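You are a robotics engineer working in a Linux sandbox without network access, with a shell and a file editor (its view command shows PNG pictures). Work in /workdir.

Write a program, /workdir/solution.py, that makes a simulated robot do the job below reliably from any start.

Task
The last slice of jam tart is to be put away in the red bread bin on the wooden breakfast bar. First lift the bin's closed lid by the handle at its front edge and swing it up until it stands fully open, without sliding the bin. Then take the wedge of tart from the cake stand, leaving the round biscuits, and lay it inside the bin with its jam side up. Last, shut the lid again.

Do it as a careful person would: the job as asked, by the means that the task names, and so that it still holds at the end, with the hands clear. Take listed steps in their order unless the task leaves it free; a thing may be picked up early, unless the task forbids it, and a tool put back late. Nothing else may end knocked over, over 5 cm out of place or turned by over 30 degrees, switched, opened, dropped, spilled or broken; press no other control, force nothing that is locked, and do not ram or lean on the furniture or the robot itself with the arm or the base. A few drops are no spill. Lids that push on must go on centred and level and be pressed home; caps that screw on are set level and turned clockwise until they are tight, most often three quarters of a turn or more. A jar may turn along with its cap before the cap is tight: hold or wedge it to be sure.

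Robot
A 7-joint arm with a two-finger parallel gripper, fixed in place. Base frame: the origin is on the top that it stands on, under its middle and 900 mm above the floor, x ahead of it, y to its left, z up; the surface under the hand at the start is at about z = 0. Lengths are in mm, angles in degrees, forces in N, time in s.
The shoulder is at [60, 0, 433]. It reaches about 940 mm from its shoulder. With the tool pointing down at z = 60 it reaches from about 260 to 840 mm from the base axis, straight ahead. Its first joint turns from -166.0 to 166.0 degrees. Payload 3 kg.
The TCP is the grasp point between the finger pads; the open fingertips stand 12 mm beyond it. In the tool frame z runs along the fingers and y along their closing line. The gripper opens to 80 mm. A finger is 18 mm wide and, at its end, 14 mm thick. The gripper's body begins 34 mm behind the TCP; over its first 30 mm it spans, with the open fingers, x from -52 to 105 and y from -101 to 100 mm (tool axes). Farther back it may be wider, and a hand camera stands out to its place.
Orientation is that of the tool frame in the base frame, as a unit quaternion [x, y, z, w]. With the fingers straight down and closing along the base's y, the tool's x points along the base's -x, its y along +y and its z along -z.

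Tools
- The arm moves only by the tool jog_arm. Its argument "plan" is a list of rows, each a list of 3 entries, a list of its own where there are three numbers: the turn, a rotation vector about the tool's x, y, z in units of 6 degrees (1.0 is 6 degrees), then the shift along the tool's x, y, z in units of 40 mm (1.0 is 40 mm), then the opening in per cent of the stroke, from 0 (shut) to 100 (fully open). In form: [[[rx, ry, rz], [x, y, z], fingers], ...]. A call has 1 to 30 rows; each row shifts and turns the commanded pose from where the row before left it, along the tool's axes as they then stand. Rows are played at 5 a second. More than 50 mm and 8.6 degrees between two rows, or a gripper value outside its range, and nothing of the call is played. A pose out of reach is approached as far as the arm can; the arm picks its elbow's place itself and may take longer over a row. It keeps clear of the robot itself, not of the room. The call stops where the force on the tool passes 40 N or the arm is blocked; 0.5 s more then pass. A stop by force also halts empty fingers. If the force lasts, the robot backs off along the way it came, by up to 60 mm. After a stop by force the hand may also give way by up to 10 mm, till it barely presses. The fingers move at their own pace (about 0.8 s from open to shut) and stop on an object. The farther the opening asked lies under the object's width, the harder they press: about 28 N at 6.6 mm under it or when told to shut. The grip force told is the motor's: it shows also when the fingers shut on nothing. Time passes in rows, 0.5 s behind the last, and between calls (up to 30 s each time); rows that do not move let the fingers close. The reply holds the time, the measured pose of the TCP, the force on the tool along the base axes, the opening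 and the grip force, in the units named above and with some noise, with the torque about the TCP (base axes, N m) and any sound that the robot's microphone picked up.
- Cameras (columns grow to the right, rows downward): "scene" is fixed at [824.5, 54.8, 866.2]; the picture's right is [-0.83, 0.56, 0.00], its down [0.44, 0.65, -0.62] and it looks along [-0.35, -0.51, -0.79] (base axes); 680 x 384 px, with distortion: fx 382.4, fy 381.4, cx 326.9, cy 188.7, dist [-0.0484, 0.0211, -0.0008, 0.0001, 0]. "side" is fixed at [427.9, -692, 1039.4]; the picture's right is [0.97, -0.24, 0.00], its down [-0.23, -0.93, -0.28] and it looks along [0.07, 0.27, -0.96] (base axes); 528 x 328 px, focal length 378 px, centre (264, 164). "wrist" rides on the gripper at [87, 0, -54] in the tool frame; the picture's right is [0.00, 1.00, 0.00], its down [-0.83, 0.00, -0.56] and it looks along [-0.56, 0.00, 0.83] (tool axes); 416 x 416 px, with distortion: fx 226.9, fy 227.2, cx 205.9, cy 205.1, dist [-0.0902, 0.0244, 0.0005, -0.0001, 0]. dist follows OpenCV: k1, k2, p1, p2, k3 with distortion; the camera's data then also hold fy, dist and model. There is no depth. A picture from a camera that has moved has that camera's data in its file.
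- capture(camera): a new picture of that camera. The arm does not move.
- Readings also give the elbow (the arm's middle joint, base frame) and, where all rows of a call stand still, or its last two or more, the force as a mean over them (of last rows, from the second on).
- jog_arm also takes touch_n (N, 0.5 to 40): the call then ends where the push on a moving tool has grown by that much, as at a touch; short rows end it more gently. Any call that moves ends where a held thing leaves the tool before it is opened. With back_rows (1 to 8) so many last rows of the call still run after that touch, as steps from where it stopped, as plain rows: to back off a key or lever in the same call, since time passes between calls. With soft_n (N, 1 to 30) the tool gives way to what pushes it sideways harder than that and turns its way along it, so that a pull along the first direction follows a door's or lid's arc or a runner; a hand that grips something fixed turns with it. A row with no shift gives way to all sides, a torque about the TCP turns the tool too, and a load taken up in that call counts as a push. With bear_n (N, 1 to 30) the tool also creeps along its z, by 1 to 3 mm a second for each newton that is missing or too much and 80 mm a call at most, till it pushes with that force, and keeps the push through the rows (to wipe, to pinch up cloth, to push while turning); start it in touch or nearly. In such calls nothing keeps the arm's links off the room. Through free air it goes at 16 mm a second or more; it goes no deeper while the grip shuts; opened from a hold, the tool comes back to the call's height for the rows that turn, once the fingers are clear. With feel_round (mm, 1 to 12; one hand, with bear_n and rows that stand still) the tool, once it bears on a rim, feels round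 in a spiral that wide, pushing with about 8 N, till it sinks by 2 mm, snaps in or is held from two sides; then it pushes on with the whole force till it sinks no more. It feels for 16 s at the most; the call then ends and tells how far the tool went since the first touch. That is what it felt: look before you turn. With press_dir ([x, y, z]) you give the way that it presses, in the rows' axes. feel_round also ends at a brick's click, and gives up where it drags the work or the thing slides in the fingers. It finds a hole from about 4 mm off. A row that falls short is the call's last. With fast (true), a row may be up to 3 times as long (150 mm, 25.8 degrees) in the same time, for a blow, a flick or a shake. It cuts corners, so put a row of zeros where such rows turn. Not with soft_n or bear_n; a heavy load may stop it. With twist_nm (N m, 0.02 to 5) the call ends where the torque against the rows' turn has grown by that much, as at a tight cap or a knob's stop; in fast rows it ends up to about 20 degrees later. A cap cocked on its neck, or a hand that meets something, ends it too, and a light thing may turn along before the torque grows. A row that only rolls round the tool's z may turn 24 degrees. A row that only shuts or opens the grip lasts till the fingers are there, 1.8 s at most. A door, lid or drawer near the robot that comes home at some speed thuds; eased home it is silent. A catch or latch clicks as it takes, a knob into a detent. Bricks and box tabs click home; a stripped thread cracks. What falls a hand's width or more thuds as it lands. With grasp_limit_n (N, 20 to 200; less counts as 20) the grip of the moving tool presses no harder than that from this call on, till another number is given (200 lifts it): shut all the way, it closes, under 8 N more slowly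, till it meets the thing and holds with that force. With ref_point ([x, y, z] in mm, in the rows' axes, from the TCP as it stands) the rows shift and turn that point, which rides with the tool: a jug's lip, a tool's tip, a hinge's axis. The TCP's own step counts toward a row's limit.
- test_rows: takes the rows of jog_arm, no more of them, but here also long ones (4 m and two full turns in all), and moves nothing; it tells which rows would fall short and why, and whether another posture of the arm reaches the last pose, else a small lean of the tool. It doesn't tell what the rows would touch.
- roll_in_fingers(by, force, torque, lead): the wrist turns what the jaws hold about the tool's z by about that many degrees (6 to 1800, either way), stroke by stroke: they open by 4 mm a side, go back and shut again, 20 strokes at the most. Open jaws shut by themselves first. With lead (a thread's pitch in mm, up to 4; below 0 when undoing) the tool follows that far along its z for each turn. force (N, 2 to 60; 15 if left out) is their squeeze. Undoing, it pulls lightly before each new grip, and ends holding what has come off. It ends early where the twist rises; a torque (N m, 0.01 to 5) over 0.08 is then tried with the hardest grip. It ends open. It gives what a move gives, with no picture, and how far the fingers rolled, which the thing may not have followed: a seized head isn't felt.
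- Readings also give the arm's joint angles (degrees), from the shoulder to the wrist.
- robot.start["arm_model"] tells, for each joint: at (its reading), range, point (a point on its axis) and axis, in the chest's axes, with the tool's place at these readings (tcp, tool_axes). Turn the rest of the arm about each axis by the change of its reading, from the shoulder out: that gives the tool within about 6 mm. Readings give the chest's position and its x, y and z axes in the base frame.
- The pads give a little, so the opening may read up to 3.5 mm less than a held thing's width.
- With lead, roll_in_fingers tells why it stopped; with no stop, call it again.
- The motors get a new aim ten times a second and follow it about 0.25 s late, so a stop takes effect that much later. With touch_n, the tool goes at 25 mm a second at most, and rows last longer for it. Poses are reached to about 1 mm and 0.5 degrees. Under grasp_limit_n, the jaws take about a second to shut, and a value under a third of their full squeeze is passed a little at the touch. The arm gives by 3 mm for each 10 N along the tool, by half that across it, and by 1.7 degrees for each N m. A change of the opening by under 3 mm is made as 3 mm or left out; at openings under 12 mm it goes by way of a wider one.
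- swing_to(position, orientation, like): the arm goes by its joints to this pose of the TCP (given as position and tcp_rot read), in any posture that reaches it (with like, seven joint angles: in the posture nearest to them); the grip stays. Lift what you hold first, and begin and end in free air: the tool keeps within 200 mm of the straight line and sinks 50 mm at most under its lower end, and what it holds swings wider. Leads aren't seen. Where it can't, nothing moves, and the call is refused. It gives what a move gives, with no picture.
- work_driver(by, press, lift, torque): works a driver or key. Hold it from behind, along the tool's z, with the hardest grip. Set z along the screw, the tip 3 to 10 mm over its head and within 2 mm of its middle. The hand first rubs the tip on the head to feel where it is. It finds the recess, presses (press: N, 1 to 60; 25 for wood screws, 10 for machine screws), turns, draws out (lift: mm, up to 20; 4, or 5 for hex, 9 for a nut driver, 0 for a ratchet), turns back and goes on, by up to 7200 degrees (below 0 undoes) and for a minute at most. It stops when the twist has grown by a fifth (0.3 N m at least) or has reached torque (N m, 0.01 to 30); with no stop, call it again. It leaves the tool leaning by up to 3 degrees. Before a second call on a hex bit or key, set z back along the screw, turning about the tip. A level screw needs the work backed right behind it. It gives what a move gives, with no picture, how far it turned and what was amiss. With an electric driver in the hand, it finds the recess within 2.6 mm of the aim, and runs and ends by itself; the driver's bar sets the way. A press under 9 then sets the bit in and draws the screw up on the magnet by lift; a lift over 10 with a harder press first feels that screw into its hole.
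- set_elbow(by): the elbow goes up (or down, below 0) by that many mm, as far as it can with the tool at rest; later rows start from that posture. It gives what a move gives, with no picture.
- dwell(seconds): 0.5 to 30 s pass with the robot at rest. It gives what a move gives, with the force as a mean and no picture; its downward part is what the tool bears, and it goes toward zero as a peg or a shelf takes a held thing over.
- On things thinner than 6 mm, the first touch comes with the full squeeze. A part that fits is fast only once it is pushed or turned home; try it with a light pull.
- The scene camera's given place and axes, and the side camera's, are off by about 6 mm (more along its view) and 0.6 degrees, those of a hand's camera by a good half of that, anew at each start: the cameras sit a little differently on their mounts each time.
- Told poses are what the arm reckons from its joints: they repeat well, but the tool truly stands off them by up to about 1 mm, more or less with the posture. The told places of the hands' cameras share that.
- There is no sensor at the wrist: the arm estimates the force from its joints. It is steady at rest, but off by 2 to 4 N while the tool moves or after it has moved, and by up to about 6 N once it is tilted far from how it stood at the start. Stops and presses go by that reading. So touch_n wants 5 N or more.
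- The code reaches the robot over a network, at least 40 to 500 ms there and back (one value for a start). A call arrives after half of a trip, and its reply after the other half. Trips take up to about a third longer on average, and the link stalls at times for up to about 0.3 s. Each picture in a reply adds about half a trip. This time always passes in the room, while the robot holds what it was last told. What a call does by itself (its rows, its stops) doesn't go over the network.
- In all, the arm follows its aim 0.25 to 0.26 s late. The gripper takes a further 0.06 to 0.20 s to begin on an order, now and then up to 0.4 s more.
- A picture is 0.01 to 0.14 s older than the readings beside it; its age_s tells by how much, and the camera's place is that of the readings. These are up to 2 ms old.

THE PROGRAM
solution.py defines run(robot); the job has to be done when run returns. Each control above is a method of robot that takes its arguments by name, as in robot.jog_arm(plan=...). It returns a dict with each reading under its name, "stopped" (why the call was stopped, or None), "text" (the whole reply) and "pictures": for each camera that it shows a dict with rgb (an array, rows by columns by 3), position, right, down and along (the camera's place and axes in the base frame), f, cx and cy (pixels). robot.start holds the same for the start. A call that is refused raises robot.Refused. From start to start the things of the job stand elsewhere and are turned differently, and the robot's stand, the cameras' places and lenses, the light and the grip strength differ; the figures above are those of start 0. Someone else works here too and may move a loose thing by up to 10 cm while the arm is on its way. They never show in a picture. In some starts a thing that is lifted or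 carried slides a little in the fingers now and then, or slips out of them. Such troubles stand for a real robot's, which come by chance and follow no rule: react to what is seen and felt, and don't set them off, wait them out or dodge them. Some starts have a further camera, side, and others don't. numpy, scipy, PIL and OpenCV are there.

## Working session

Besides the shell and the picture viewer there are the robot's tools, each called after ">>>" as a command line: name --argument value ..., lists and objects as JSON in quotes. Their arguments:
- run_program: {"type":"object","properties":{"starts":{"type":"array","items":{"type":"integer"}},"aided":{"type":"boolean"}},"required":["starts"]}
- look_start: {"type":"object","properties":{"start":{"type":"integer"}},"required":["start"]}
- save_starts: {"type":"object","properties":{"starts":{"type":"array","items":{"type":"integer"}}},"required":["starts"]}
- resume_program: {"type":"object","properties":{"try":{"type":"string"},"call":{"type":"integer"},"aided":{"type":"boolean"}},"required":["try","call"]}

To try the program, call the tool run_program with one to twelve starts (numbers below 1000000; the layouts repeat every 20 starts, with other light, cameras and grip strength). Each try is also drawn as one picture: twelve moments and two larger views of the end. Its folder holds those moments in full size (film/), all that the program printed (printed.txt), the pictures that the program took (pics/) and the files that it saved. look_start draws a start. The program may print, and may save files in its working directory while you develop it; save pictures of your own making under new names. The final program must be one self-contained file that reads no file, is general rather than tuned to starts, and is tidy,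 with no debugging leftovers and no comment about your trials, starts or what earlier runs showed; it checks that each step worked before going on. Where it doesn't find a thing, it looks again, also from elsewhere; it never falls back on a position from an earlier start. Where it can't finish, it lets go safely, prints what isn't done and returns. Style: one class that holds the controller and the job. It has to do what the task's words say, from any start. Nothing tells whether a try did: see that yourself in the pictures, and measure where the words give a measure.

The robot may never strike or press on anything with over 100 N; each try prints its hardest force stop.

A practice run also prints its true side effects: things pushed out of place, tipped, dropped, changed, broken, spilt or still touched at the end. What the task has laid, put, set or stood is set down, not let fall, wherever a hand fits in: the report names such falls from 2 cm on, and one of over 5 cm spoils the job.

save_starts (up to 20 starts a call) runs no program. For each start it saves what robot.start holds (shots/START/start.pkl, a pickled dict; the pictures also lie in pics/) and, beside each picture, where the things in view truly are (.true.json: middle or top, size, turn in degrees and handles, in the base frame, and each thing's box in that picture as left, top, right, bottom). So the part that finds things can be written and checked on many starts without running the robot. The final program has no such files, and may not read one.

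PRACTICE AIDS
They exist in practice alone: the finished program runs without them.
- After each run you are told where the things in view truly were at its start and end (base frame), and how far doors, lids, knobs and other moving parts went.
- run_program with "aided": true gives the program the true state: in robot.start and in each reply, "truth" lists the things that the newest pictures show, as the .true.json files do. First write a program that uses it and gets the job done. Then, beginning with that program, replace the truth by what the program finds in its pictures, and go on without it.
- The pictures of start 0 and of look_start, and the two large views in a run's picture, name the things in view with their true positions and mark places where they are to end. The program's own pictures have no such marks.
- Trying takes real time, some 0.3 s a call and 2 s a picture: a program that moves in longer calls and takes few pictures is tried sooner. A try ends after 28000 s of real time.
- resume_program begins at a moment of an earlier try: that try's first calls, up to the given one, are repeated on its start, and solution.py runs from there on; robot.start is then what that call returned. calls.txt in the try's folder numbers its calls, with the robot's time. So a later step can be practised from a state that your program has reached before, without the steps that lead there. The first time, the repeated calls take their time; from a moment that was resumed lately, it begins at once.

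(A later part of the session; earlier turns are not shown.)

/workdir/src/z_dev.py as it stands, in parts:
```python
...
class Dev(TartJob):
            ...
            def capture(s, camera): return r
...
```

```bash
cd /workdir && cat src/d_look.py; cat src/z_dev.py src/z_res.py src/r13.py src/r14.py dev/rec.sh
```

```text
    # ------------------------------------------------------------ looking

    def look(self, camera="wrist"):
        """A new view. One from the hand is corrected for the camera's seat and has the fingers masked."""
        view = view_of(self.robot.capture(camera=camera)["pictures"][camera])
        if camera == "wrist":
            if len(self.pad_views) < 9 and self.squeeze < 0.5:
                self.calibrate(dict(lens=view["lens"], light=view["light"], gap=self.gap))
            view["hand"] = view["eye"] @ np.linalg.inv(self.camera)
            view["eye"] = view["eye"] @ self.mount
            mask_hand(view, np.linalg.inv(self.camera @ self.mount), self.gap)
        return view

    def calibrate(self, view):
        """Works out how the hand's camera sits on its mount from where the finger pads show."""
        seen, (points, directions) = np.linalg.inv(self.camera), pad_edges(view["gap"])
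        normals = across(view, seen, points, directions)[1]
        spots = pixels(view, apply(seen, points) - MOUNT_SHIFTS[:, None])
        soft = cv2.GaussianBlur(view["light"], (0, 0), 1.5)
        self.pad_scores += (sample(soft, spots + 3 * normals) - sample(soft, spots - 3 * normals)).mean(axis=1)
        self.pad_views.append(view)
        rough = pose(MOUNT_SHIFTS[self.pad_scores.argmax()])
        values, share = fit_edges(self.pad_views, "light", lambda view, _: pad_edges(view["gap"]),
                                  lambda values, _: np.linalg.inv(self.camera @ rough @ nudge(values)),
                                  np.array([6, 6, 6, 0.4, 0.4, 0.4]), (4, 2, 2))
        if share > 0.5:
            self.mount = rough @ nudge(values)

    def look_from_above(self, target, distance, facing=None):
        """Takes the open hand to where its camera sees the target. False if it can't get there."""
        if self.opening < 80:
            self.fingers(80)
        return self.take_up(self.view_options(target, distance, facing), hollow=self.lid_is(LID_OPEN, 5)) is not None

    def survey(self, with_stand):
        """Finds the bin roughly, and the stand if asked: with all cameras, from here and then from elsewhere."""
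        bin_found, stand_found = False, not with_stand
        for bearing in (None, 0, 50, -50, 100, -100):
            if bearing is not None and not self.look_from_above(turn(UP, bearing) @ (600, 0, STAND_Z), 520):
                continue
            views = [self.look(camera) for camera in self.cameras]
            if not bin_found:
                share, frame = max((spot_bin(view, self.lid) for view in views), key=lambda find: find[0])
                if share > 0.6:
                    self.bin, self.bin_views, bin_found = frame, [], True
            if not stand_found:
                share, middle = max((spot_stand(view, (150, 0), 950) for view in views), key=lambda find: find[0])
                if share > 0.25:
                    self.stand, stand_found = middle, True
            if bin_found and stand_found:
                return
        raise RuntimeError("the cake stand was not found" if bin_found else "the bread bin was not found")

    def see_bin(self, view):
        """Refines the bin's pose and the lid's angle by a view from the hand. False if it isn't as expected."""
        def fit(views, guess):
            return fit_model(views, "red", [view["model"] for view in views], 8, guess,
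                             (15, 15, 0.3, 0.03, 0.03, 4), (16, 8, 4, 2))

        view["model"] = bin_model(self.lid)
        frame, share = fit([view], self.bin)
        lid = lid_angle(view, frame, self.lid)
        if lid is None:
            return False
        if self.lid_is(lid, 3):
            lid = self.lid
        else:
            view["model"] = bin_model(lid)
            frame, share = fit([view], self.bin)
        if share < 0.5:
            return False
        unmoved = apart(frame, self.bin)[0] < 8
        self.bin_views = self.bin_views[-3:] * bool(unmoved) + [view]
        self.bin, self.lid = upright(fit(self.bin_views, frame)[0], 0), lid
        return True

    def study_bin(self):
        """Measures the bin and its lid from above, searching anew if need be. Returns the view."""
        for distance in (420, 500, 360):
            self.look_from_above(apply(self.bin, (70, 0, 130)), distance, -self.bin[:3, :3] @ (0.55, 0, 0.83))
            view = self.look()
            if self.see_bin(view):
                return view
            self.survey(with_stand=False)
        raise RuntimeError("the bread bin could not be measured")

    def lid_is(self, angle, within):
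        return abs(self.lid - angle) <= within

    def support(self, places):
        """The height of what lies under each place: the stand's plate, the bin's floor, the bar or the counter."""
        x, y, z = np.moveaxis(local(self.bin, places), -1, 0)
        on_stand = (np.linalg.norm((places - self.stand)[..., :2], axis=-1) < STAND_RADIUS - 10) & (z > STAND_Z - 30)
        in_bin = (BIN_BACK < x) & (x < LID_RADIUS) & (np.abs(y) < BIN_INNER_HALF)
        on_bar = self.bar is None or local(self.bar, places)[..., 0] < 0
        return np.maximum(np.maximum(STAND_Z * on_stand, HINGE_Z * in_bin), BAR_Z * on_bar)

    def see_tart(self, view):
        """Finds the tart and which side is up, where it was or anywhere in the view. False if it doesn't show."""
        def fit(jam_up, guess):
            frame, share = fit_tart([view], jam_up, guess, LYING_FLAT)
            sure = share > 0.6 and has_tart_colours(view, jam_up, frame)
            return share * sure, jam_up, guess @ upright(np.linalg.inv(guess) @ frame, 0)

        finds = [(0.0, True, None) if self.tart is None else fit(self.jam_up, self.tart)]
        if finds[0][0] < 0.7:
            for jam_up, guess in tart_guesses(view, STAND_Z) + tart_guesses(view, BAR_Z):
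                spot = pixels(view, local(view["eye"], apply(guess, TART_TOP * UP)))
                floor = max(self.support(on_level(view, spot, z + TART_TOP)) for z in (STAND_Z, HINGE_Z))
                for z in (floor,) if floor > BAR_Z else (BAR_Z, BAR_Z / 2, 0.0):
                    finds.append(fit(jam_up, flat_pose(*on_level(view, spot, z + TART_TOP)[:2], z, yaw_of(guess))))
        share, jam_up, frame = max(finds, key=lambda find: find[0])
        if share:
            self.tart, self.jam_up = frame, jam_up
        return share > 0

    def lies_on(self, floor):
        return all(self.support(apply(self.tart, TART_OUTLINE)) == floor)

    def measure_tart(self, view):
        """Looks at a tart that may lie aslant, or at any height, from two more sides. False if they disagree."""
        views = [view]
        for side in (0.45, -0.45):
            if self.look_from_above(self.tart[:3, 3], 220, -self.bin[:3, :3] @ (0.35, side, 0.82)):
                views.append(self.look())
        share, edge = spot_bar(views, self.bin)
        if share > 0.5:
            self.bar = edge
        sight = self.tart[:3, 3] - view["eye"][:3, 3]
        frame, share = max((fit_tart(views, self.jam_up, shifted(self.tart, sight * rise / sight[2]), LYING_ANYHOW)
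                            for rise in (0, -12, 12)), key=lambda find: find[1])
        for z in (0.0, max(self.support(apply(frame, (BALANCE, 0, 0)) + 5 * self.bin[:3, 0]), BAR_Z)):
            if np.all(np.less(apart(frame, upright(frame, z)), (10, 12) if z == HINGE_Z else (5, 4))):
                frame = upright(fit_tart(views, self.jam_up, upright(frame, z), LYING_FLAT)[0], z)
        in_clutter = local(self.bin, frame[:3, 3])[0] > CLEAR_X     # other things there may look a little like it
        if share > (0.7 if in_clutter else 0.45):
            self.tart = frame
            return True
        if in_clutter:
            self.tart = None
        return False

    def find_tart(self):
        """Looks for the tart where it was last seen, then on the stand, in the bin and around them."""
        into_bin = -self.bin[:3, :3] @ (0.6, 0, 0.8)
        side = np.sign(local(self.bin, self.stand)[1])
        places = [(self.stand, None)]
        places += [(apply(self.bin, (x, side * y, BAR_Z)), into_bin) for x, y in SEARCH_ON_BAR]
        places += [(apply(self.bin, (x, side * y, 0)), None) for x, y in SEARCH_ON_COUNTER]
        if self.tart is not None:
            places.insert(0, (self.tart[:3, 3], None if self.lies_on(STAND_Z) else into_bin))
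        views = []
        for distance in (320, 230):
            for place, facing in places:
                if self.look_from_above(place, distance, facing):
                    view = self.look()
                    views.append(view)
                    share, middle = spot_stand(view, self.stand, 120)
                    if share > 0.4:
                        self.stand = middle
                    if self.see_tart(view) and (self.lies_on(STAND_Z) or self.lies_on(HINGE_Z)
                                                or self.measure_tart(view)):
                        return
            frame = spot_edgewise(views)
            if frame is not None:
                self.tart, self.jam_up = frame, False
                return
        raise RuntimeError("the tart is nowhere to be seen")

    def see_held(self, taken, pinch=BALANCE):
        """How the tart, once at `taken` in the tool frame, sits between the fingers now: by how many degrees
        its crust has tipped down, how far its lowest point has sunk, and how well that matches the view."""
        view = self.look()
        level, tips = view["hand"] @ taken, np.arange(-48, 33, 4)
        frames = [level @ turned_about((pinch, 0, TART_THICK / 2), (0, 1, 0), tip) for tip in tips]
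        matches = tart_matches(view, self.jam_up, frames)
        best = np.argmax(matches - 0.001 * np.abs(tips))
        lowest = carried(np.array([level, frames[best]]), TART_OUTLINE)[..., 2].min(axis=1)
        return tips[best], max(lowest[0] - lowest[1], 0.0), matches[best]

    def tart_is_inside(self):
        """Whether the tart lies jam up on the bin's floor, clear of the lid's way."""
        front = local(self.bin, apply(self.tart, TART_OUTLINE))[:, 0].max()
        return self.jam_up and self.lies_on(HINGE_Z) and front < LID_RADIUS - 7


import pickle, time, traceback
np.set_printoptions(precision=1, suppress=True, linewidth=200)
SK = flat_pose(0, 1.55, 0, -1.9)
class Dev(TartJob):
    truth = {}
    shots = []
    clock = 0
    def note(self, reply):
        super().note(reply); self.force = np.array(reply.get('mean force', reply['ft_force']), float); self.text = reply.get('text', ''); self.clock = reply.get('clock', 0)
        for t in reply.get('truth', []): self.truth[t['name']] = t
        if self.stopped: self.say('   stop:', self.stopped[:50], 'F', self.force)
        if 'sound' in self.text.lower() or 'heard' in self.text.lower(): self.say('   text:', self.text[-160:])
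    def say(self, *a):
        with open('log.txt', 'a') as f: print(f'{self.clock:.0f}', *a, file=f)
    def look(self, camera='wrist'):
        cap = self.robot.capture; keep = {}
        r = cap(camera=camera)
        for t in r.get('truth', []): self.truth[t['name']] = t
        class R:
            def capture(s, camera): return r
        robot, self.robot = self.robot, R()
        try: view = super().look(camera)
        finally: self.robot = robot
        self.shots.append(dict(what=camera, by=traceback.extract_stack()[-2].name, pic=r['pictures'][camera], tool=self.tool, gap=self.gap, squeeze=self.squeeze, camera=self.camera, mount=self.mount, bin=self.bin, tart=self.tart, jam_up=self.jam_up, lid=self.lid, stand=self.stand, clock=self.clock,
                               truth={k: v for k, v in self.truth.items() if k.startswith(('bread', 'jam', 'cake'))}))
        return view
    def tb(self):
        if 'bread bin' not in self.truth: return None
        piv = self.truth['bread bin lid']['pivot']; return flat_pose(piv[0], piv[1], 0, self.truth['bread bin']['yaw'] - 90)
    def tt(self):
        t = self.truth.get('jam tart slice'); return t and flat_pose(*t['centre'][:2], t['centre'][2] - 8.5, t['yaw']) @ (SK if t['tilt'] < 90 else flat_pose(0, -1.55, 0, 1.9))
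    def err(self, F, T):
        if T is None or F is None: return ''
        d = np.linalg.inv(T) @ F; return np.array([*d[:3, 3], yaw_of(d)])
    def see_bin(self, view):
        old = self.bin; ok = super().see_bin(view)
        self.say(f'#{len(self.shots)-1} bin', ok, 'lid', round(self.lid, 1), 'd', self.err(self.bin, old)[[0, 1, 3]], 'err', self.err(self.bin, self.tb()), self.truth.get('bread bin lid', {}).get('now', '')); return ok
    def see_tart(self, view):
        old = self.tart; ok = super().see_tart(view)
        self.say(f'#{len(self.shots)-1} tart', ok, *(('sh', round(fit_tart([view], self.jam_up, self.tart, (2, 2, .5, .1, .1, 2))[1], 2), 'up' if self.jam_up else 'DOWN', 'd', self.err(self.tart, old), 'err', self.err(self.tart, self.tt())) if ok else ())); return ok
    def see_held(self, taken, pinch=BALANCE):
        tip, sag, m = super().see_held(taken, pinch); t = self.truth.get('jam tart slice', {})
        self.say(f'#{len(self.shots)-1} held', tip, round(sag, 1), 'm', round(m, 2), f'{self.gap}/{self.squeeze}', 'tilt', t.get('tilt', ''), 'slid', self.err(self.tool @ taken, self.tt())); return tip, sag, m
    def measure_tart(self, view):
        ok = super().measure_tart(view); t = self.truth.get('jam tart slice', {})
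        if self.tart is None: self.say('measured False, among others'); return ok
        self.say('measured', ok, local(self.bin, self.tart[:3, 3]), 'head', round(wrap(yaw_of(self.tart) - yaw_of(self.bin))), 'up', np.degrees(self.tart[2, :2]), 'true tilt', t.get('tilt'), 'err', self.err(self.tart, self.tt())); return ok
    def has_tart(self):
        ok = super().has_tart()
        if not ok: self.say('LOST at', self.tool[:3, 3])
        return ok
    def reach_tart(self, grip):
        ok = super().reach_tart(grip); self.say('reach', ok); return ok
    def take_up(self, options, hollow=False):
        c = super().take_up(options, hollow)
        if c is None: self.say('NO OPTION', traceback.extract_stack()[-2].name)
        elif isinstance(c, list): self.say('tip', local(self.bin, c[1][:3, 3]), local(self.bin, c[2][:3, 3]))
        elif isinstance(c, tuple) and isinstance(c[0], list): p = c[0]; self.say('rake', 'drag' if c[1] else 'push' if np.allclose(p[3] + p[5], 2 * p[4]) else 'swivel', local(self.bin, p[2][:3, 3]), local(self.bin, p[5][:3, 3]), 'lean', round(np.degrees(np.arccos(-p[2][2, 2]))), 'room', self.hand_room(np.array(p), True).min().round())
        elif isinstance(c, tuple) and len(c) == 5: self.say('hold', c)
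        elif isinstance(c, tuple): self.say('grip', -np.sign(c[0][0, 0]), round(np.degrees(np.arcsin(c[0][0, 2]))), np.round(c[1]))
        return c
    def note_lid(self, hold):
        super().note_lid(hold); self.say(' lid', round(self.lid, 1), 'F', self.force, f'{self.gap}/{self.squeeze}')
    def pinch_tart(self, width, enough):
        self.trace = []; ok = super().pinch_tart(width, enough)
        T = self.tt(); self.say('pinch', ok, 'W', round(width, 1), 'asked', round(self.opening, 1), 'hand', '' if T is None else local(T, self.tool[:3, 3]), ' '.join(self.trace)); self.trace = None; return ok
    trace = None
    def wait(self, seconds):
        super().wait(seconds)
        if self.trace is not None: self.trace.append(f'{self.gap}/{self.squeeze}')
    def fingers(self, opening):
        super().fingers(opening)
        if self.trace is not None: self.trace.append(f'[{opening:.1f}] {self.gap}/{self.squeeze}')
    def detour(self, goal, hollow):
        m = super().detour(goal, hollow); self.say('detour', m and np.degrees(m).round().tolist()); return m
    def swing(self, marks):
        real = self.robot
        class R:
            Refused = real.Refused
            def swing_to(s, **k):
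                try: return real.swing_to(**k)
                except real.Refused as e: self.say('refused', np.round(k['like']), str(e)[:200]); raise
        self.robot = R()
        try: ok = super().swing(marks)
        finally: self.robot = real
        d = np.degrees(self.q - marks[-1])
        if not ok or abs(d).max() > 8: self.say('swing', ok, d, self.stopped)
        return ok
    def in_reach(self, goals):
        ok = super().in_reach(goals)
        if not ok: self.say('not in reach')
        return ok

def run(robot):
    job = Dev.__new__(Dev); job.__init__(robot)
    try: job.run()
    finally:
        job.say('mount', job.mount[:3, 3], Rotation.from_matrix(job.mount[:3, :3]).as_rotvec(degrees=True))
        pickle.dump(job.shots, open('shots.pkl', 'wb'))

def resumed(robot, folder, cls=None):
    """dev only: a job that goes on from a moment of an earlier try"""
    import re
    cls = cls or Dev
    S = pickle.load(open(f'/workdir/runs/{folder}/shots.pkl', 'rb'))
    st = pickle.load(open('/workdir/shots/%d/start.pkl' % (int(folder.split('start')[1]) % 20), 'rb'))
    now = robot.start
    class R:
        start = st
    job = cls.__new__(cls); job.__init__(R); job.robot = robot
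    s = [s for s in S if s['by'] == 'reach_tart'][-1]
    job.camera, job.mount, job.bin, job.stand, job.tart, job.lid = s['camera'], s['mount'], s['bin'], s['stand'], s['tart'], s['lid']
    job.pad_views = [0] * 9
    job.note(robot.dwell(seconds=0.5)); job.opening = job.gap - 0.3
    return job
class Drop(Dev):
    dropped = False
    def carry_tart(self, path):
        if self.dropped: return super().carry_tart(path)
        self.dropped = True; taken = np.linalg.inv(path[0]) @ self.tart
        fine = [p for a, b in zip(path[1:6], path[2:7]) for p in between(a, b, 6)]
        fine = [p for p in fine if np.linalg.norm(apply(p @ taken, (13, 0, 0))[:2] - self.stand[:2]) < 178]
        self.move_held(path[1:2], 4) and self.move_held(fine, 12)
        self.fingers(70); self.wait(1.5); self.say('DROPPED', local(self.bin, self.tool[:3, 3]), 'stand', local(self.bin, self.stand))
        self.tart = upright(self.tool @ taken, BAR_Z)
        return False
def run(robot):
    job = Drop(robot)
    try: job.run()
    finally: pickle.dump(job.shots, open('shots.pkl', 'wb'))
class Drop(Dev):
    dropped = False
    def carry_tart(self, path):
        if self.dropped: return super().carry_tart(path)
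        self.dropped = True; taken = np.linalg.inv(path[0]) @ self.tart
        fine = [p for a, b in zip(path[1:10], path[2:11]) for p in between(a, b, 4)]
        far = 195 + int(self.robot.start['pictures']['wrist']['rgb'].sum()) % 220
        fine = [p for p in fine if np.linalg.norm(apply(p @ taken, (13, 0, 0))[:2] - self.stand[:2]) < far]
        self.move_held(path[1:2], 4) and self.move_held(fine, 15)
        self.fingers(70); self.wait(1.5); self.say('DROPPED', far, local(self.bin, self.tool[:3, 3]), 'stand', local(self.bin, self.stand))
        self.tart = upright(self.tool @ taken, BAR_Z)
        return False
def run(robot):
    job = Drop(robot)
    try: job.run()
    finally: pickle.dump(job.shots, open('shots.pkl', 'wb'))
#!/bin/sh
# usage: rec.sh RUN lines starts... -> the recovery steps after a forced drop
r=$1; n=$2; shift; shift
for s in "$@"; do echo "== $s"; sed -n '/DROPPED/,$p' /workdir/runs/${r}_start$s/log.txt | grep -E "DROPPED|measured|rake |tip |NO OPTION [rt]|grip|LOST|pinch|reach False" | sed -E 's/ err .*//; s/ asked.*(\/[0-9.-]+)$/ \1/; s/([0-9])\.[0-9]* /\1 /g; s/  +/ /g' | cut -c1-100 | head -$n; done
```

```bash
cd /workdir && ls runs/085_start1 && wc runs/085_start1/log.txt && cut -c1-200 runs/085_start1/log.txt | grep -n -i -E "stop|rake|pinch|found|broken|Not done" | head -100
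```

```text
calls.txt
film
film.png
log.txt
pics
printed.txt
shots.pkl
solution.py
 108 1715 8856 runs/085_start1/log.txt
9:32    stop: stopped in row 14: the force on the tool changed b F [-2.3 -0.8 -0.9]
11:33    stop: stopped in row 4: the force on the tool changed by F [-2.8 -0.4 -0.7]
21:72    stop: stopped in row 1: the held thing left the tool; th F [ 0.2 -2.3 -0.3]
22:86 pinch True W 40.3 asked 38.2 hand [ 3.  -0.6 14.7] [40.1] 40.5/1.1 40.3/0.7 40.3/0.4 40.3/0.8 40.3/0.8 40.3/0.8 [44.0] 44.2/0.0 [39.1] 38.7/0.0 38.9/0.6 39.2/0.9 38.9/0.4 38.9/1.0 38.9/0.5 [42.6] 4
36:132    stop: stopped in row 1: the held thing left the tool; th F [-0.6  0.4  0.5]
37:138 pinch True W 40.0 asked 38.6 hand [ 3.6 -1.  13.6] [40.1] 40.3/1.4 40.3/0.1 40.3/0.2 40.3/0.4 40.3/0.6 40.3/0.4 [44.0] 44.2/0.0 [39.1] 33.9/2.5 38.9/1.2 38.9/1.3 38.9/1.2 38.9/1.0 38.9/0.5
49:203 rake drag [172.3 378.2  37.4] [245.1 325.2  37.4] lean 44 room 7.0
51:237 pinch False W 33.1 asked 34.9 hand [-17.3  -0.1  16.9] [33.1] 33.0/0.1 33.0/0.1 33.0/0.1 33.0/0.1 33.0/0.0 33.0/0.1 [36.7] 37.0/0.1 [31.1] 31.2/1.0 31.2/0.6 31.0/0.1 31.0/0.3 31.0/0.2 31.0/0.1 [34
55:272 rake drag [171.1 379.1  37.4] [243.5 325.5  37.4] lean 44 room 7.0
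57:307 pinch False W 33.1 asked 34.9 hand [-15.3  -1.2  16. ] [33.1] 33.0/0.1 33.0/0.1 33.0/0.1 33.0/0.1 33.0/0.0 33.0/0.0 [36.7] 37.0/0.0 [31.1] 31.5/1.7 31.2/0.8 31.2/0.8 31.2/0.4 31.2/1.0 31.2/0.7 [34
60:340 rake drag [170.8 378.4  37.4] [243.1 324.7  37.4] lean 44 room 7.0
62:375 pinch False W 33.1 asked 34.9 hand [-16.5  -1.2  16.6] [33.1] 33.0/0.0 33.0/0.2 33.0/0.0 33.0/0.1 33.0/0.1 33.0/0.1 [36.7] 37.0/0.1 [31.1] 31.2/0.4 31.0/0.3 31.0/0.9 31.0/0.3 31.0/0.6 31.0/0.5 [34
66:409 rake drag [169.9 378.   37.4] [242.  324.1  37.4] lean 44 room 7.0
68:444 pinch False W 33.1 asked 34.9 hand [-16.6  -1.5  16.7] [33.1] 33.0/0.0 33.0/0.1 33.0/0.1 33.0/0.1 33.0/0.1 33.0/0.0 [36.7] 37.0/0.0 [31.1] 31.2/0.1 31.0/0.4 31.0/0.6 31.0/0.2 31.0/0.5 31.0/0.4 [34
72:478 rake drag [169.1 377.4  37.4] [240.5 322.7  37.4] lean 44 room 7.0
74:512 pinch False W 33.1 asked 34.9 hand [-17.1  -0.9  16.6] [33.1] 33.0/0.0 33.0/0.1 33.0/0.0 33.0/0.1 33.0/0.1 33.0/0.0 [36.7] 37.0/0.0 [31.1] 31.2/0.5 31.0/0.7 31.0/0.5 31.0/0.4 31.0/0.1 31.0/0.1 [34
77:544 rake drag [167.7 377.4  37.4] [239.  322.4  37.4] lean 44 room 7.0
79:579 pinch False W 33.1 asked 34.9 hand [-16.5  -0.9  16.7] [33.1] 33.0/0.0 33.0/0.1 33.0/0.0 33.0/0.0 33.0/0.0 33.0/0.1 [36.7] 37.0/0.1 [31.1] 31.2/0.7 31.0/0.2 31.0/0.4 31.0/0.1 31.0/0.2 31.0/0.1 [34
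83:611 rake drag [166.9 376.5  37.4] [237.4 320.6  37.4] lean 44 room 7.0
88:642 rake drag [166.6 377.   37.4] [237.1 321.   37.4] lean 44 room 7.0
92:669 rake drag [167.  376.7  37.4] [237.7 321.   37.4] lean 44 room 7.0
97:700 rake drag [166.5 376.9  37.4] [237.1 321.1  37.4] lean 44 room 6.0
102:730 rake drag [167.  376.6  37.4] [237.7 320.8  37.4] lean 44 room 7.0
```

```bash
cd /workdir && sed -n '20,108p' runs/085_start1/log.txt | cut -c1-420; cat runs/085_start1/printed.txt | cut -c1-400
```

```text
62 reach True
72    stop: stopped in row 1: the held thing left the tool; th F [ 0.2 -2.3 -0.3]
86 pinch True W 40.3 asked 38.2 hand [ 3.  -0.6 14.7] [40.1] 40.5/1.1 40.3/0.7 40.3/0.4 40.3/0.8 40.3/0.8 40.3/0.8 [44.0] 44.2/0.0 [39.1] 38.7/0.0 38.9/0.6 39.2/0.9 38.9/0.4 38.9/1.0 38.9/0.5 [42.6] 42.9/0.1 [38.1] 38.7/2.0 38.5/1.3 38.5/1.5 38.5/1.4 38.5/0.8 38.5/1.5
94    text: ow a turn about the tool's z of: [120.0, -280.0]
chest position: [-0.0, -0.0, 432.9]
chest axes: [[1.0, 0.0, 0.0], [0.0, 1.0, 0.0], [0.0, 0.0, 1.0]]
heard: thud
96 DROPPED 198 [212.6 355.3 134.6] stand [ 83.7 506.  100. ]
104 #12 tart True sh 0.97 up d [ -0.7   6.2   0.  -15.6] err [-1.4 -0.9 -0.5 -0.9]
112 measured True [208.5 348.9  20. ] head 110 up [0. 0.] true tilt 0 err [-0.9 -0.1 -0.5 -0.5]
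116 grip 1.0 12 [ 40. 105. 290.  56.   0.]
116 #15 tart True sh 0.89 up d [ 0.3 -0.2  0.   0.4] err [-0.6 -0.3 -0.5 -0.2]
118 #16 tart True sh 0.93 up d [ 0.2  0.2  0.  -0.2] err [-0.3 -0.2 -0.5 -0.4]
120 #17 tart True sh 0.92 up d [ 0.2 -0.1  0.  -0.2] err [-0.1 -0.2 -0.5 -0.5]
123 #18 held 0 0.0 m 0.59 47.1/0.0 tilt 0 slid [-0.1 -0.2 -0.5 -0.5]
123 reach True
132    stop: stopped in row 1: the held thing left the tool; th F [-0.6  0.4  0.5]
138 pinch True W 40.0 asked 38.6 hand [ 3.6 -1.  13.6] [40.1] 40.3/1.4 40.3/0.1 40.3/0.2 40.3/0.4 40.3/0.6 40.3/0.4 [44.0] 44.2/0.0 [39.1] 33.9/2.5 38.9/1.2 38.9/1.3 38.9/1.2 38.9/1.0 38.9/0.5
144 LOST at [677.3 212.1  59.7]
149 LOST at [677.3 212.1  59.7]
156 #19 tart True sh 0.91 up d [-3.1 -3.1  0.   7.7] err [-1.  -1.1 -0.5 -0.8]
165 measured True [211.4 347.3  20. ] head 119 up [0. 0.] true tilt 0 err [-0.8  0.1 -0.5  0.3]
169 grip 1.0 12 [ 31. 105. 290.  56.   0.]
169 #22 tart True sh 0.76 up d [0.8 0.1 0.  0.1] err [ 0.   0.2 -0.5  0.3]
171 #23 tart True sh 0.73 up d [61.8 19.4  0.   0.7] err [-0.2  0.1 -0.5  1. ]
171 reach False
180 #24 tart True sh 0.73 up d [-1.2 -0.3  0.  -0.1] err [-1.3 -0.2 -0.5  0.9]
190 measured True [164.4 392.4  20. ] head 119 up [0. 0.] true tilt 0 err [-0.7  0.2 -0.5  0.6]
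190 NO OPTION move_tart
203 rake drag [172.3 378.2  37.4] [245.1 325.2  37.4] lean 44 room 7.0
203 #27 tart True sh 0.72 up d [  2.4  -0.2 -10.    0. ] err [  1.7  -0.  -10.5   0.6]
237 pinch False W 33.1 asked 34.9 hand [-17.3  -0.1  16.9] [33.1] 33.0/0.1 33.0/0.1 33.0/0.1 33.0/0.1 33.0/0.0 33.0/0.1 [36.7] 37.0/0.1 [31.1] 31.2/1.0 31.2/0.6 31.0/0.1 31.0/0.3 31.0/0.2 31.0/0.1 [34.7] 35.2/0.1 [31.1] 31.5/0.4 31.2/0.4 31.2/0.2 31.2/0.4 31.2/0.3 31.2/0.4 [34.9] 35.2/0.1
248 #28 tart True sh 0.84 up d [ 3.4  5.1  0.  -1.1] err [  4.1   4.8 -10.5  -0.5]
258 measured True [163.3 393.3  20. ] head 119 up [0. 0.] true tilt 0 err [-0.3  0.4 -0.5  0.2]
258 NO OPTION move_tart
272 rake drag [171.1 379.1  37.4] [243.5 325.5  37.4] lean 44 room 7.0
272 #31 tart True sh 0.66 up d [  1.9   0.1 -10.   -0.1] err [  1.6   0.5 -10.5   0.1]
307 pinch False W 33.1 asked 34.9 hand [-15.3  -1.2  16. ] [33.1] 33.0/0.1 33.0/0.1 33.0/0.1 33.0/0.1 33.0/0.0 33.0/0.0 [36.7] 37.0/0.0 [31.1] 31.5/1.7 31.2/0.8 31.2/0.8 31.2/0.4 31.2/1.0 31.2/0.7 [34.9] 35.2/0.1 [31.1] 31.2/0.2 31.2/0.9 31.2/0.8 31.2/0.5 31.2/0.3 31.2/0.3 [34.9] 35.2/0.1
318 #32 tart True sh 0.81 up d [ 1.8  4.8  0.  -0.5] err [  3.5   4.4 -10.5   0.5]
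328 measured True [163.1 392.7  20. ] head 118 up [0. 0.] true tilt 0 err [-0.6 -0.  -0.5  1.1]
340 rake drag [170.8 378.4  37.4] [243.1 324.7  37.4] lean 44 room 7.0
340 #35 tart True sh 0.67 up d [  3.1  -0.5 -10.    0. ] err [  2.5  -0.5 -10.5   1.1]
375 pinch False W 33.1 asked 34.9 hand [-16.5  -1.2  16.6] [33.1] 33.0/0.0 33.0/0.2 33.0/0.0 33.0/0.1 33.0/0.1 33.0/0.1 [36.7] 37.0/0.1 [31.1] 31.2/0.4 31.0/0.3 31.0/0.9 31.0/0.3 31.0/0.6 31.0/0.5 [34.7] 35.2/0.0 [31.1] 31.2/0.5 31.2/0.5 31.2/0.2 31.2/0.2 31.2/0.3 31.2/0.1 [34.9] 35.2/0.1
386 #36 tart True sh 0.81 up d [ 1.2  5.9  0.  -1. ] err [  3.9   4.5 -10.5   0.1]
396 measured True [162.2 392.3  20. ] head 118 up [0. 0.] true tilt 0 err [-0.1 -0.  -0.5  0.9]
396 NO OPTION move_tart
409 rake drag [169.9 378.   37.4] [242.  324.1  37.4] lean 44 room 7.0
409 #39 tart True sh 0.61 up d [  3.5  -1.  -10.   -0.1] err [  3.4  -1.  -10.5   0.8]
444 pinch False W 33.1 asked 34.9 hand [-16.6  -1.5  16.7] [33.1] 33.0/0.0 33.0/0.1 33.0/0.1 33.0/0.1 33.0/0.1 33.0/0.0 [36.7] 37.0/0.0 [31.1] 31.2/0.1 31.0/0.4 31.0/0.6 31.0/0.2 31.0/0.5 31.0/0.4 [34.7] 35.2/0.0 [31.1] 31.2/0.3 31.2/0.0 31.2/0.4 31.2/0.4 31.2/0.7 31.2/0.0 [34.9] 35.2/0.0
454 #40 tart True sh 0.84 up d [ 1.2  6.3  0.  -1. ] err [  4.6   4.5 -10.5   0.7]
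464 measured True [161.5 391.8  20. ] head 118 up [0. 0.] true tilt 0 err [ 0.  -0.2 -0.5  1.2]
464 NO OPTION move_tart
478 rake drag [169.1 377.4  37.4] [240.5 322.7  37.4] lean 44 room 7.0
478 #43 tart True sh 0.61 up d [  4.2  -0.6 -10.    0. ] err [  4.2  -0.7 -10.5   1.2]
512 pinch False W 33.1 asked 34.9 hand [-17.1  -0.9  16.6] [33.1] 33.0/0.0 33.0/0.1 33.0/0.0 33.0/0.1 33.0/0.1 33.0/0.0 [36.7] 37.0/0.0 [31.1] 31.2/0.5 31.0/0.7 31.0/0.5 31.0/0.4 31.0/0.1 31.0/0.1 [34.7] 35.2/0.1 [31.1] 31.2/0.3 31.2/0.8 31.2/0.3 31.2/0.2 31.2/0.5 31.2/0.6 [34.9] 35.2/0.2
523 #44 tart True sh 0.83 up d [ 1.1  6.3  0.  -1. ] err [  4.2   5.3 -10.5   0.2]
533 measured True [160.3 391.8  20. ] head 117 up [0. 0.] true tilt 0 err [-0.4  0.6 -0.5  1. ]
544 rake drag [167.7 377.4  37.4] [239.  322.4  37.4] lean 44 room 7.0
544 #47 tart True sh 0.61 up d [  4.   -0.8 -10.    0. ] err [  3.6  -0.1 -10.5   1. ]
579 pinch False W 33.1 asked 34.9 hand [-16.5  -0.9  16.7] [33.1] 33.0/0.0 33.0/0.1 33.0/0.0 33.0/0.0 33.0/0.0 33.0/0.1 [36.7] 37.0/0.1 [31.1] 31.2/0.7 31.0/0.2 31.0/0.4 31.0/0.1 31.0/0.2 31.0/0.1 [34.7] 35.2/0.1 [31.1] 31.2/0.3 31.2/0.2 31.2/0.3 31.2/0.4 31.2/0.1 31.2/0.6 [34.9] 35.2/0.0
590 #48 tart True sh 0.84 up d [ 0.6  6.4  0.  -1.5] err [  4.4   5.4 -10.5  -0.5]
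600 measured True [159.6 391.   20. ] head 117 up [0. 0.] true tilt 0 err [-0.5  0.6 -0.5  0.3]
600 NO OPTION move_tart
611 rake drag [166.9 376.5  37.4] [237.4 320.6  37.4] lean 44 room 7.0
611 #51 tart True sh 0.61 up d [  4.8  -0.9 -20.    0.3] err [  4.3  -0.3 -20.5   0.5]
619 #52 tart True sh 0.68 up d [ 4.5 10.9  0.  -1.7] err [  8.7  10.7 -20.5  -1.2]
630 measured True [159.3 391.6  20. ] head 117 up [0. 0.] true tilt 0 err [ 0.1  0.6 -0.5  0.2]
630 NO OPTION move_tart
642 rake drag [166.6 377.   37.4] [237.1 321.   37.4] lean 44 room 7.0
642 #55 tart True sh 0.65 up d [  3.4  -0.9 -20.    0.1] err [  3.5  -0.2 -20.5   0.3]
649 #56 tart True sh 0.71 up d [ 5.  11.6  0.  -1.4] err [  8.5  11.4 -20.5  -1.1]
658 measured True [159.7 391.2  20. ] head 117 up [0. 0.] true tilt 0 err [-0.4  0.5 -0.5  0.4]
669 rake drag [167.  376.7  37.4] [237.7 321.   37.4] lean 44 room 7.0
669 #59 tart True sh 0.65 up d [  4.   -0.9 -20.   -0.4] err [  3.7  -0.4 -20.5   0. ]
677 #60 tart True sh 0.7 up d [ 5.1 11.8  0.  -0.9] err [  8.8  11.4 -20.5  -0.9]
688 measured True [159.2 391.4  20. ] head 117 up [0. 0.] true tilt 0 err [ 0.   0.8 -0.5  0.3]
688 NO OPTION move_tart
700 rake drag [166.5 376.9  37.4] [237.1 321.1  37.4] lean 44 room 6.0
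700 #63 tart True sh 0.66 up d [  3.1  -1.  -20.   -0.1] err [  3.2  -0.2 -20.5   0.2]
707 #64 tart True sh 0.67 up d [ 5.3 11.3  0.  -1.3] err [  8.5  11.2 -20.5  -1. ]
718 measured True [159.7 391.1  20. ] head 117 up [0. 0.] true tilt 0 err [-0.4  0.5 -0.5  0.3]
718 NO OPTION move_tart
730 rake drag [167.  376.6  37.4] [237.7 320.8  37.4] lean 44 room 7.0
730 #67 tart True sh 0.6 up d [  4.8  -0.7 -20.   -0.1] err [  4.3  -0.3 -20.5   0.2]
737 #68 tart False
744 #69 tart False
752 #70 tart False
756 #71 tart True sh 0.84 up d [14.2 12.9  0.  -2. ] err [ 18.5  12.7 -20.5  -1.7]
766 measured True [159.5 391.4  20. ] head 117 up [0. 0.] true tilt 0 err [-0.1  0.5 -0.5  0.4]
Not done: lay the tart in the bin, shut the lid (the tart could not be laid in with its jam side up).
```

```bash
cd /workdir && head -5 runs/085_start1/calls.txt | cut -c1-200; awk '{print}' runs/085_start1/calls.txt | cut -c1-90 | grep -E "capture" | sed -n '10,60p' | tr '\n' ';' | sed 's/capture//g; s/  */ /g'; cat src/r11.py src/r12.py
```

```text
1 0.1 s capture
2 0.3 s capture
3 0.6 s capture
4 3.9 s swing_to
5 4.1 s capture
38 57.5 s ;40 59.1 s ;42 62.3 s ;72 103.6 s ;75 107.3 s ;79 112.6 s ;82 116.7 s ;84 118.1 s ;86 119.6 s ;88 122.7 s ;116 156.2 s ;119 159.9 s ;123 165.4 s ;126 169.7 s ;128 171.2 s ;134 179.9 s ;137 183.6 s ;142 190.0 s ;147 203.0 s ;179 247.7 s ;182 251.4 s ;187 257.8 s ;193 271.9 s ;225 318.0 s ;228 321.7 s ;233 328.2 s ;239 340.8 s ;271 385.9 s ;274 389.6 s ;279 395.9 s ;285 409.6 s ;317 454.4 s ;320 458.1 s ;325 464.4 s ;331 478.3 s ;363 523.1 s ;366 527.0 s ;371 533.5 s ;376 544.8 s ;408 589.9 s ;411 593.3 s ;416 599.6 s ;421 611.6 s ;425 618.9 s ;428 623.6 s ;433 630.2 s ;438 642.3 s ;442 649.4 s ;445 652.9 s ;449 658.2 s ;454 669.4 s ;def run(robot):
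    job = resumed(robot, '076_start271'); job.opening = 50.0; job.tart = upright(job.tool @ np.linalg.inv(tart_grip(1, 12, 13)), BAR_Z)
    try: job.put_tart(); print('Done: in')
    finally: pickle.dump(job.shots, open('shots.pkl', 'wb'))
def run(robot):
    job = resumed(robot, '076_start271')
    for opening, off, rise in ((15, 0, 0), (15, 0, 4), (15, 12, 4), (15, -12, 4), (14, 0, 0), (14, 0, 4), (14, 20, 4), (14, -20, 4)):
        job.fingers(30); job.look(); T = upright(job.tt(), 20)
        g = T @ flat_pose(PULL_PINCH, 0, 1, 0) @ tart_grip(1, 0, 0)
        job.glide([g], step=4); job.fingers(22.7); job.pinch_tart(opening, 0.8); f = job.squeeze
        way = -T[:3, :3] @ turn(UP, off)[:, 0]
        job.feel([shifted(g, 33 * way + rise * UP)], 3, 6); job.look(); T2 = job.tt()
        print(opening, off, rise, 'F', f, job.squeeze, 'hand', local(T2, job.tool[:3, 3]), 'moved', job.err(T2, T))
        if job.has_tart(): job.feel([g], 3, 6)
```

```bash
cd /workdir && cat > solution.py <<'E'
def run(robot):
    r = robot.capture(camera="wrist")
    print([t for t in r.get("truth", []) if t["name"].startswith("jam")])
E
```

```text
(no output)
```

>>> resume_program --try "085_start1" --call 179 --aided true

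```text
start 1: the program ran to its end; ended at 248 s after 1 calls; force stops 0; side effects: tart slice broken; picture: runs/086_start1/film.png
truly, at the start (base frame, mm): bread bin lid middle [499.0, 530.0, 136.0], turned to -0.0 degrees (shut 0.0, open 78.0); jam tart slice middle [854.0, 146.0, 109.0], turned -35.0 degrees; bread bin middle [546.0, 576.0, 113.0], turned -46.0 degrees; nutcracker lever middle [-51.0, 367.0, 180.0], turned to 0.1 degrees (shut 0.0, open 55.0); walnut middle [149.0, 191.0, 21.0], turned 172.0 degrees; walnut middle [194.0, 199.0, 21.0], turned 48.0 degrees; lever nutcracker middle [-31.0, 335.0, 39.0], turned 33.0 degrees; walnut middle [169.0, 168.0, 21.0], turned -45.0 degrees; nut dish middle [163.0, 173.0, 14.0], turned -47.0 degrees; walnut middle [144.0, 144.0, 19.0], turned -153.0 degrees; walnut middle [185.0, 140.0, 20.0], turned -48.0 degrees
truly, at the end (base frame, mm): bread bin lid middle [635.0, 664.0, 160.0], turned to 78.0 degrees (shut 0.0, open 78.0); jam tart slice middle [738.0, 212.0, 29.0], turned -15.0 degrees; bread bin top [553.0, 583.0, 30.0], turned -46.0 degrees; bread bin middle [546.0, 576.0, 113.0], turned -46.0 degrees; dipped biscuit middle [839.0, 239.0, 106.0], turned -67.0 degrees; dipped biscuit middle [871.0, 241.0, 117.0], turned -66.0 degrees; chocolate chip biscuit middle [888.0, 204.0, 106.0], turned -67.0 degrees; cake stand middle [874.0, 189.0, 63.0], turned -48.0 degrees; hard cheese piece middle [636.0, -24.0, 25.0], turned -35.0 degrees; calculator divide key middle [482.0, 75.0, 16.0], slid to -0.0 (shut 0.0, open 3.0); calculator key 9 middle [464.0, 90.0, 16.0], slid to -0.0 (shut 0.0, open 3.0); cocoa biscuit middle [948.0, 189.0, 106.0], turned -68.0 degrees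; calculator key 8 middle [445.0, 105.0, 16.0], slid to -0.0 (shut 0.0, open 3.0); calculator times key middle [467.0, 56.0, 16.0], slid to -0.0 (shut 0.0, open 3.0); calculator key 6 middle [448.0, 71.0, 16.0], slid to -0.0 (shut 0.0, open 3.0); hard cheese piece middle [642.0, -76.0, 25.0], turned -35.0 degrees
truly, parts that move: bread bin lid turns from 0 (shut) to 78 (open) degrees: -0 at the start, -0 to 78 on the way, 78 at the end; nutcracker lever turns from 0 (shut) to 55 (open) degrees: 0.1 at the start, 0.1 to 0.1 on the way, 0.1 at the end; calculator key 7 slides from 0 (shut) to 3 (open) mm: -0 at the start, -0 to -0 on the way, -0 at the end; calculator key 4 slides from 0 (shut) to 3 (open) mm: -0 at the start, -0 to -0 on the way, -0 at the end; calculator key 8 slides from 0 (shut) to 3 (open) mm: -0 at the start, -0 to -0 on the way, -0 at the end; calculator key 1 slides from 0 (shut) to 3 (open) mm: -0 at the start, -0 to -0 on the way, -0 at the end; calculator key 5 slides from 0 (shut) to 3 (open) mm: -0 at the start, -0 to -0 on the way, -0 at the end; calculator key 9 slides from 0 (shut) to 3 (open) mm: -0 at the start, -0 to -0 on the way, -0 at the end
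[{'name': 'jam tart slice', 'centre': [738.0, 212.0, 29.0], 'size': [108.0, 57.0, 17.0], 'yaw': -15.0, 'tilt': 0, 'foot_top_z': [20.0, 37.0]}]
```

>>> resume_program --try "085_start1" --call 147 --aided true

```text
start 1: the program ran to its end; ended at 203 s after 1 calls; force stops 0; side effects: tart slice broken; picture: runs/087_start1/film.png
truly, at the start (base frame, mm): bread bin lid middle [499.0, 530.0, 136.0], turned to -0.0 degrees (shut 0.0, open 78.0); jam tart slice middle [854.0, 146.0, 109.0], turned -35.0 degrees; bread bin middle [546.0, 576.0, 113.0], turned -46.0 degrees; nutcracker lever middle [-51.0, 367.0, 180.0], turned to 0.1 degrees (shut 0.0, open 55.0); walnut middle [149.0, 191.0, 21.0], turned 172.0 degrees; walnut middle [194.0, 199.0, 21.0], turned 48.0 degrees; lever nutcracker middle [-31.0, 335.0, 39.0], turned 33.0 degrees; walnut middle [169.0, 168.0, 21.0], turned -45.0 degrees; nut dish middle [163.0, 173.0, 14.0], turned -47.0 degrees; walnut middle [144.0, 144.0, 19.0], turned -153.0 degrees; walnut middle [185.0, 140.0, 20.0], turned -48.0 degrees
truly, at the end (base frame, mm): bread bin lid middle [635.0, 664.0, 160.0], turned to 78.0 degrees (shut 0.0, open 78.0); jam tart slice middle [737.0, 212.0, 29.0], turned -15.0 degrees; bread bin top [553.0, 583.0, 30.0], turned -46.0 degrees; bread bin middle [546.0, 576.0, 113.0], turned -46.0 degrees; dipped biscuit middle [839.0, 239.0, 106.0], turned -67.0 degrees; dipped biscuit middle [871.0, 241.0, 117.0], turned -66.0 degrees; cake stand middle [874.0, 189.0, 63.0], turned -48.0 degrees; chocolate chip biscuit middle [888.0, 204.0, 106.0], turned -67.0 degrees; calculator divide key middle [482.0, 75.0, 16.0], slid to -0.0 (shut 0.0, open 3.0);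 calculator key 9 middle [464.0, 90.0, 16.0], slid to -0.0 (shut 0.0, open 3.0); calculator key 8 middle [445.0, 105.0, 16.0], slid to -0.0 (shut 0.0, open 3.0); calculator key 7 middle [427.0, 120.0, 16.0], slid to -0.0 (shut 0.0, open 3.0); hard cheese piece middle [636.0, -24.0, 25.0], turned -35.0 degrees; calculator middle [446.0, 87.0, 7.0], turned -39.0 degrees; calculator times key middle [467.0, 56.0, 16.0], slid to -0.0 (shut 0.0, open 3.0); calculator key 6 middle [448.0, 71.0, 16.0], slid to -0.0 (shut 0.0, open 3.0)
truly, parts that move: bread bin lid turns from 0 (shut) to 78 (open) degrees: -0 at the start, -0 to 78 on the way, 78 at the end; nutcracker lever turns from 0 (shut) to 55 (open) degrees: 0.1 at the start, 0.1 to 0.1 on the way, 0.1 at the end; calculator key 7 slides from 0 (shut) to 3 (open) mm: -0 at the start, -0 to -0 on the way, -0 at the end; calculator key 4 slides from 0 (shut) to 3 (open) mm: -0 at the start, -0 to -0 on the way, -0 at the end; calculator key 8 slides from 0 (shut) to 3 (open) mm: -0 at the start, -0 to -0 on the way, -0 at the end; calculator key 1 slides from 0 (shut) to 3 (open) mm: -0 at the start, -0 to -0 on the way, -0 at the end; calculator key 5 slides from 0 (shut) to 3 (open) mm: -0 at the start, -0 to -0 on the way, -0 at the end; calculator key 9 slides from 0 (shut) to 3 (open) mm: -0 at the start, -0 to -0 on the way, -0 at the end
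[{'name': 'jam tart slice', 'centre': [737.0, 212.0, 29.0], 'size': [108.0, 57.0, 17.0], 'yaw': -15.0, 'tilt': 0, 'foot_top_z': [20.0, 37.0]}]
```

```bash
cd /workdir && sed -n '86,180p' runs/085_start1/calls.txt | cut -c1-60 | tr '\n' ';'
```

```text
86 119.6 s capture;87 122.6 s jog_arm;88 122.7 s capture;89 123.9 s jog_arm;90 125.1 s dwell;91 126.2 s dwell;92 127.3 s dwell;93 128.4 s dwell;94 129.6 s dwell;95 130.9 s jog_arm;96 132.2 s jog_arm;97 133.3 s dwell;98 134.4 s dwell;99 135.6 s dwell;100 136.7 s dwell;101 137.8 s dwell;102 139.9 s jog_arm;103 141.0 s dwell;104 142.1 s dwell;105 143.2 s dwell;106 144.4 s dwell;107 145.5 s dwell;108 146.7 s dwell;109 147.8 s dwell;110 148.9 s dwell;111 150.0 s jog_arm;112 151.2 s jog_arm;113 152.5 s jog_arm;114 154.3 s swing_to;115 156.0 s swing_to;116 156.2 s capture;117 158.1 s swing_to;118 159.8 s swing_to;119 159.9 s capture;120 161.9 s swing_to;121 163.5 s swing_to;122 165.3 s swing_to;123 165.4 s capture;124 169.4 s swing_to;125 169.5 s test_rows;126 169.7 s capture;127 171.0 s jog_arm;128 171.2 s capture;129 174.0 s jog_arm;130 175.3 s jog_arm;131 176.5 s jog_arm;132 178.2 s swing_to;133 179.8 s swing_to;134 179.9 s capture;135 181.8 s swing_to;136 183.5 s swing_to;137 183.6 s capture;138 185.5 s swing_to;139 187.2 s swing_to;140 188.8 s swing_to;141 189.8 s swing_to;142 190.0 s capture;143 199.0 s swing_to;144 200.8 s swing_to;145 202.8 s swing_to;146 202.9 s test_rows;147 203.0 s capture;148 205.6 s jog_arm;149 211.4 s jog_arm;150 212.9 s jog_arm;151 213.9 s jog_arm;152 215.0 s dwell;153 216.2 s dwell;154 217.3 s dwell;155 218.4 s dwell;156 219.6 s dwell;157 220.9 s jog_arm;158 222.0 s jog_arm;159 223.1 s dwell;160 224.2 s dwell;161 225.4 s dwell;162 226.5 s dwell;163 227.6 s dwell;164 229.0 s jog_arm;165 230.0 s jog_arm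;166 231.2 s dwell;167 232.3 s dwell;168 233.4 s dwell;169 234.6 s dwell;170 235.7 s dwell;171 237.1 s jog_arm;172 238.3 s jog_arm;173 239.6 s jog_arm;174 240.6 s jog_arm;175 242.0 s swing_to;176 243.8 s swing_to;177 245.6 s swing_to;178 247.6 s swing_to;179 247.7 s capture;180 249.7 s swing_to;
```

>>> resume_program --try "085_start1" --call 95

```text
start 1: the program ran to its end; ended at 131 s after 1 calls; force stops 0; side effects: tart slice was dropped, not set down; jam tart slice was let fall 10 cm into its place; picture: runs/088_start1/film.png
truly, at the start (base frame, mm): bread bin lid middle [499.0, 530.0, 136.0], turned to -0.0 degrees (shut 0.0, open 78.0); jam tart slice middle [854.0, 146.0, 109.0], turned -35.0 degrees; bread bin middle [546.0, 576.0, 113.0], turned -46.0 degrees; nutcracker lever middle [-51.0, 367.0, 180.0], turned to 0.1 degrees (shut 0.0, open 55.0); walnut middle [149.0, 191.0, 21.0], turned 172.0 degrees; walnut middle [194.0, 199.0, 21.0], turned 48.0 degrees; lever nutcracker middle [-31.0, 335.0, 39.0], turned 33.0 degrees; walnut middle [169.0, 168.0, 21.0], turned -45.0 degrees; nut dish middle [163.0, 173.0, 14.0], turned -47.0 degrees; walnut middle [144.0, 144.0, 19.0], turned -153.0 degrees; walnut middle [185.0, 140.0, 20.0], turned -48.0 degrees
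truly, at the end (base frame, mm): bread bin lid middle [635.0, 664.0, 160.0], turned to 78.0 degrees (shut 0.0, open 78.0); jam tart slice middle [675.0, 212.0, 29.0], turned -23.0 degrees; bread bin top [553.0, 583.0, 30.0], turned -46.0 degrees; bread bin middle [546.0, 576.0, 113.0], turned -46.0 degrees; dipped biscuit middle [839.0, 239.0, 106.0], turned -67.0 degrees; cake stand middle [874.0, 189.0, 63.0], turned -48.0 degrees; dipped biscuit middle [871.0, 241.0, 117.0], turned -66.0 degrees; chocolate chip biscuit middle [888.0, 204.0, 106.0], turned -67.0 degrees; calculator divide key middle [482.0, 75.0, 16.0], slid to -0.0 (shut 0.0, open 3.0); hard cheese piece middle [636.0, -24.0, 25.0], turned -35.0 degrees; calculator key 9 middle [464.0, 90.0, 16.0], slid to -0.0 (shut 0.0, open 3.0); calculator key 8 middle [445.0, 105.0, 16.0], slid to -0.0 (shut 0.0, open 3.0); calculator times key middle [467.0, 56.0, 16.0], slid to -0.0 (shut 0.0, open 3.0); calculator middle [446.0, 87.0, 7.0], turned -39.0 degrees; calculator key 7 middle [427.0, 120.0, 16.0], slid to -0.0 (shut 0.0, open 3.0); calculator key 6 middle [448.0, 71.0, 16.0], slid to -0.0 (shut 0.0, open 3.0)
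truly, parts that move: bread bin lid turns from 0 (shut) to 78 (open) degrees: -0 at the start, -0 to 78 on the way, 78 at the end; nutcracker lever turns from 0 (shut) to 55 (open) degrees: 0.1 at the start, 0.1 to 0.1 on the way, 0.1 at the end; calculator key 7 slides from 0 (shut) to 3 (open) mm: -0 at the start, -0 to -0 on the way, -0 at the end; calculator key 4 slides from 0 (shut) to 3 (open) mm: -0 at the start, -0 to -0 on the way, -0 at the end; calculator key 8 slides from 0 (shut) to 3 (open) mm: -0 at the start, -0 to -0 on the way, -0 at the end; calculator key 1 slides from 0 (shut) to 3 (open) mm: -0 at the start, -0 to -0 on the way, -0 at the end; calculator key 5 slides from 0 (shut) to 3 (open) mm: -0 at the start, -0 to -0 on the way, -0 at the end; calculator key 9 slides from 0 (shut) to 3 (open) mm: -0 at the start, -0 to -0 on the way, -0 at the end
[]
```

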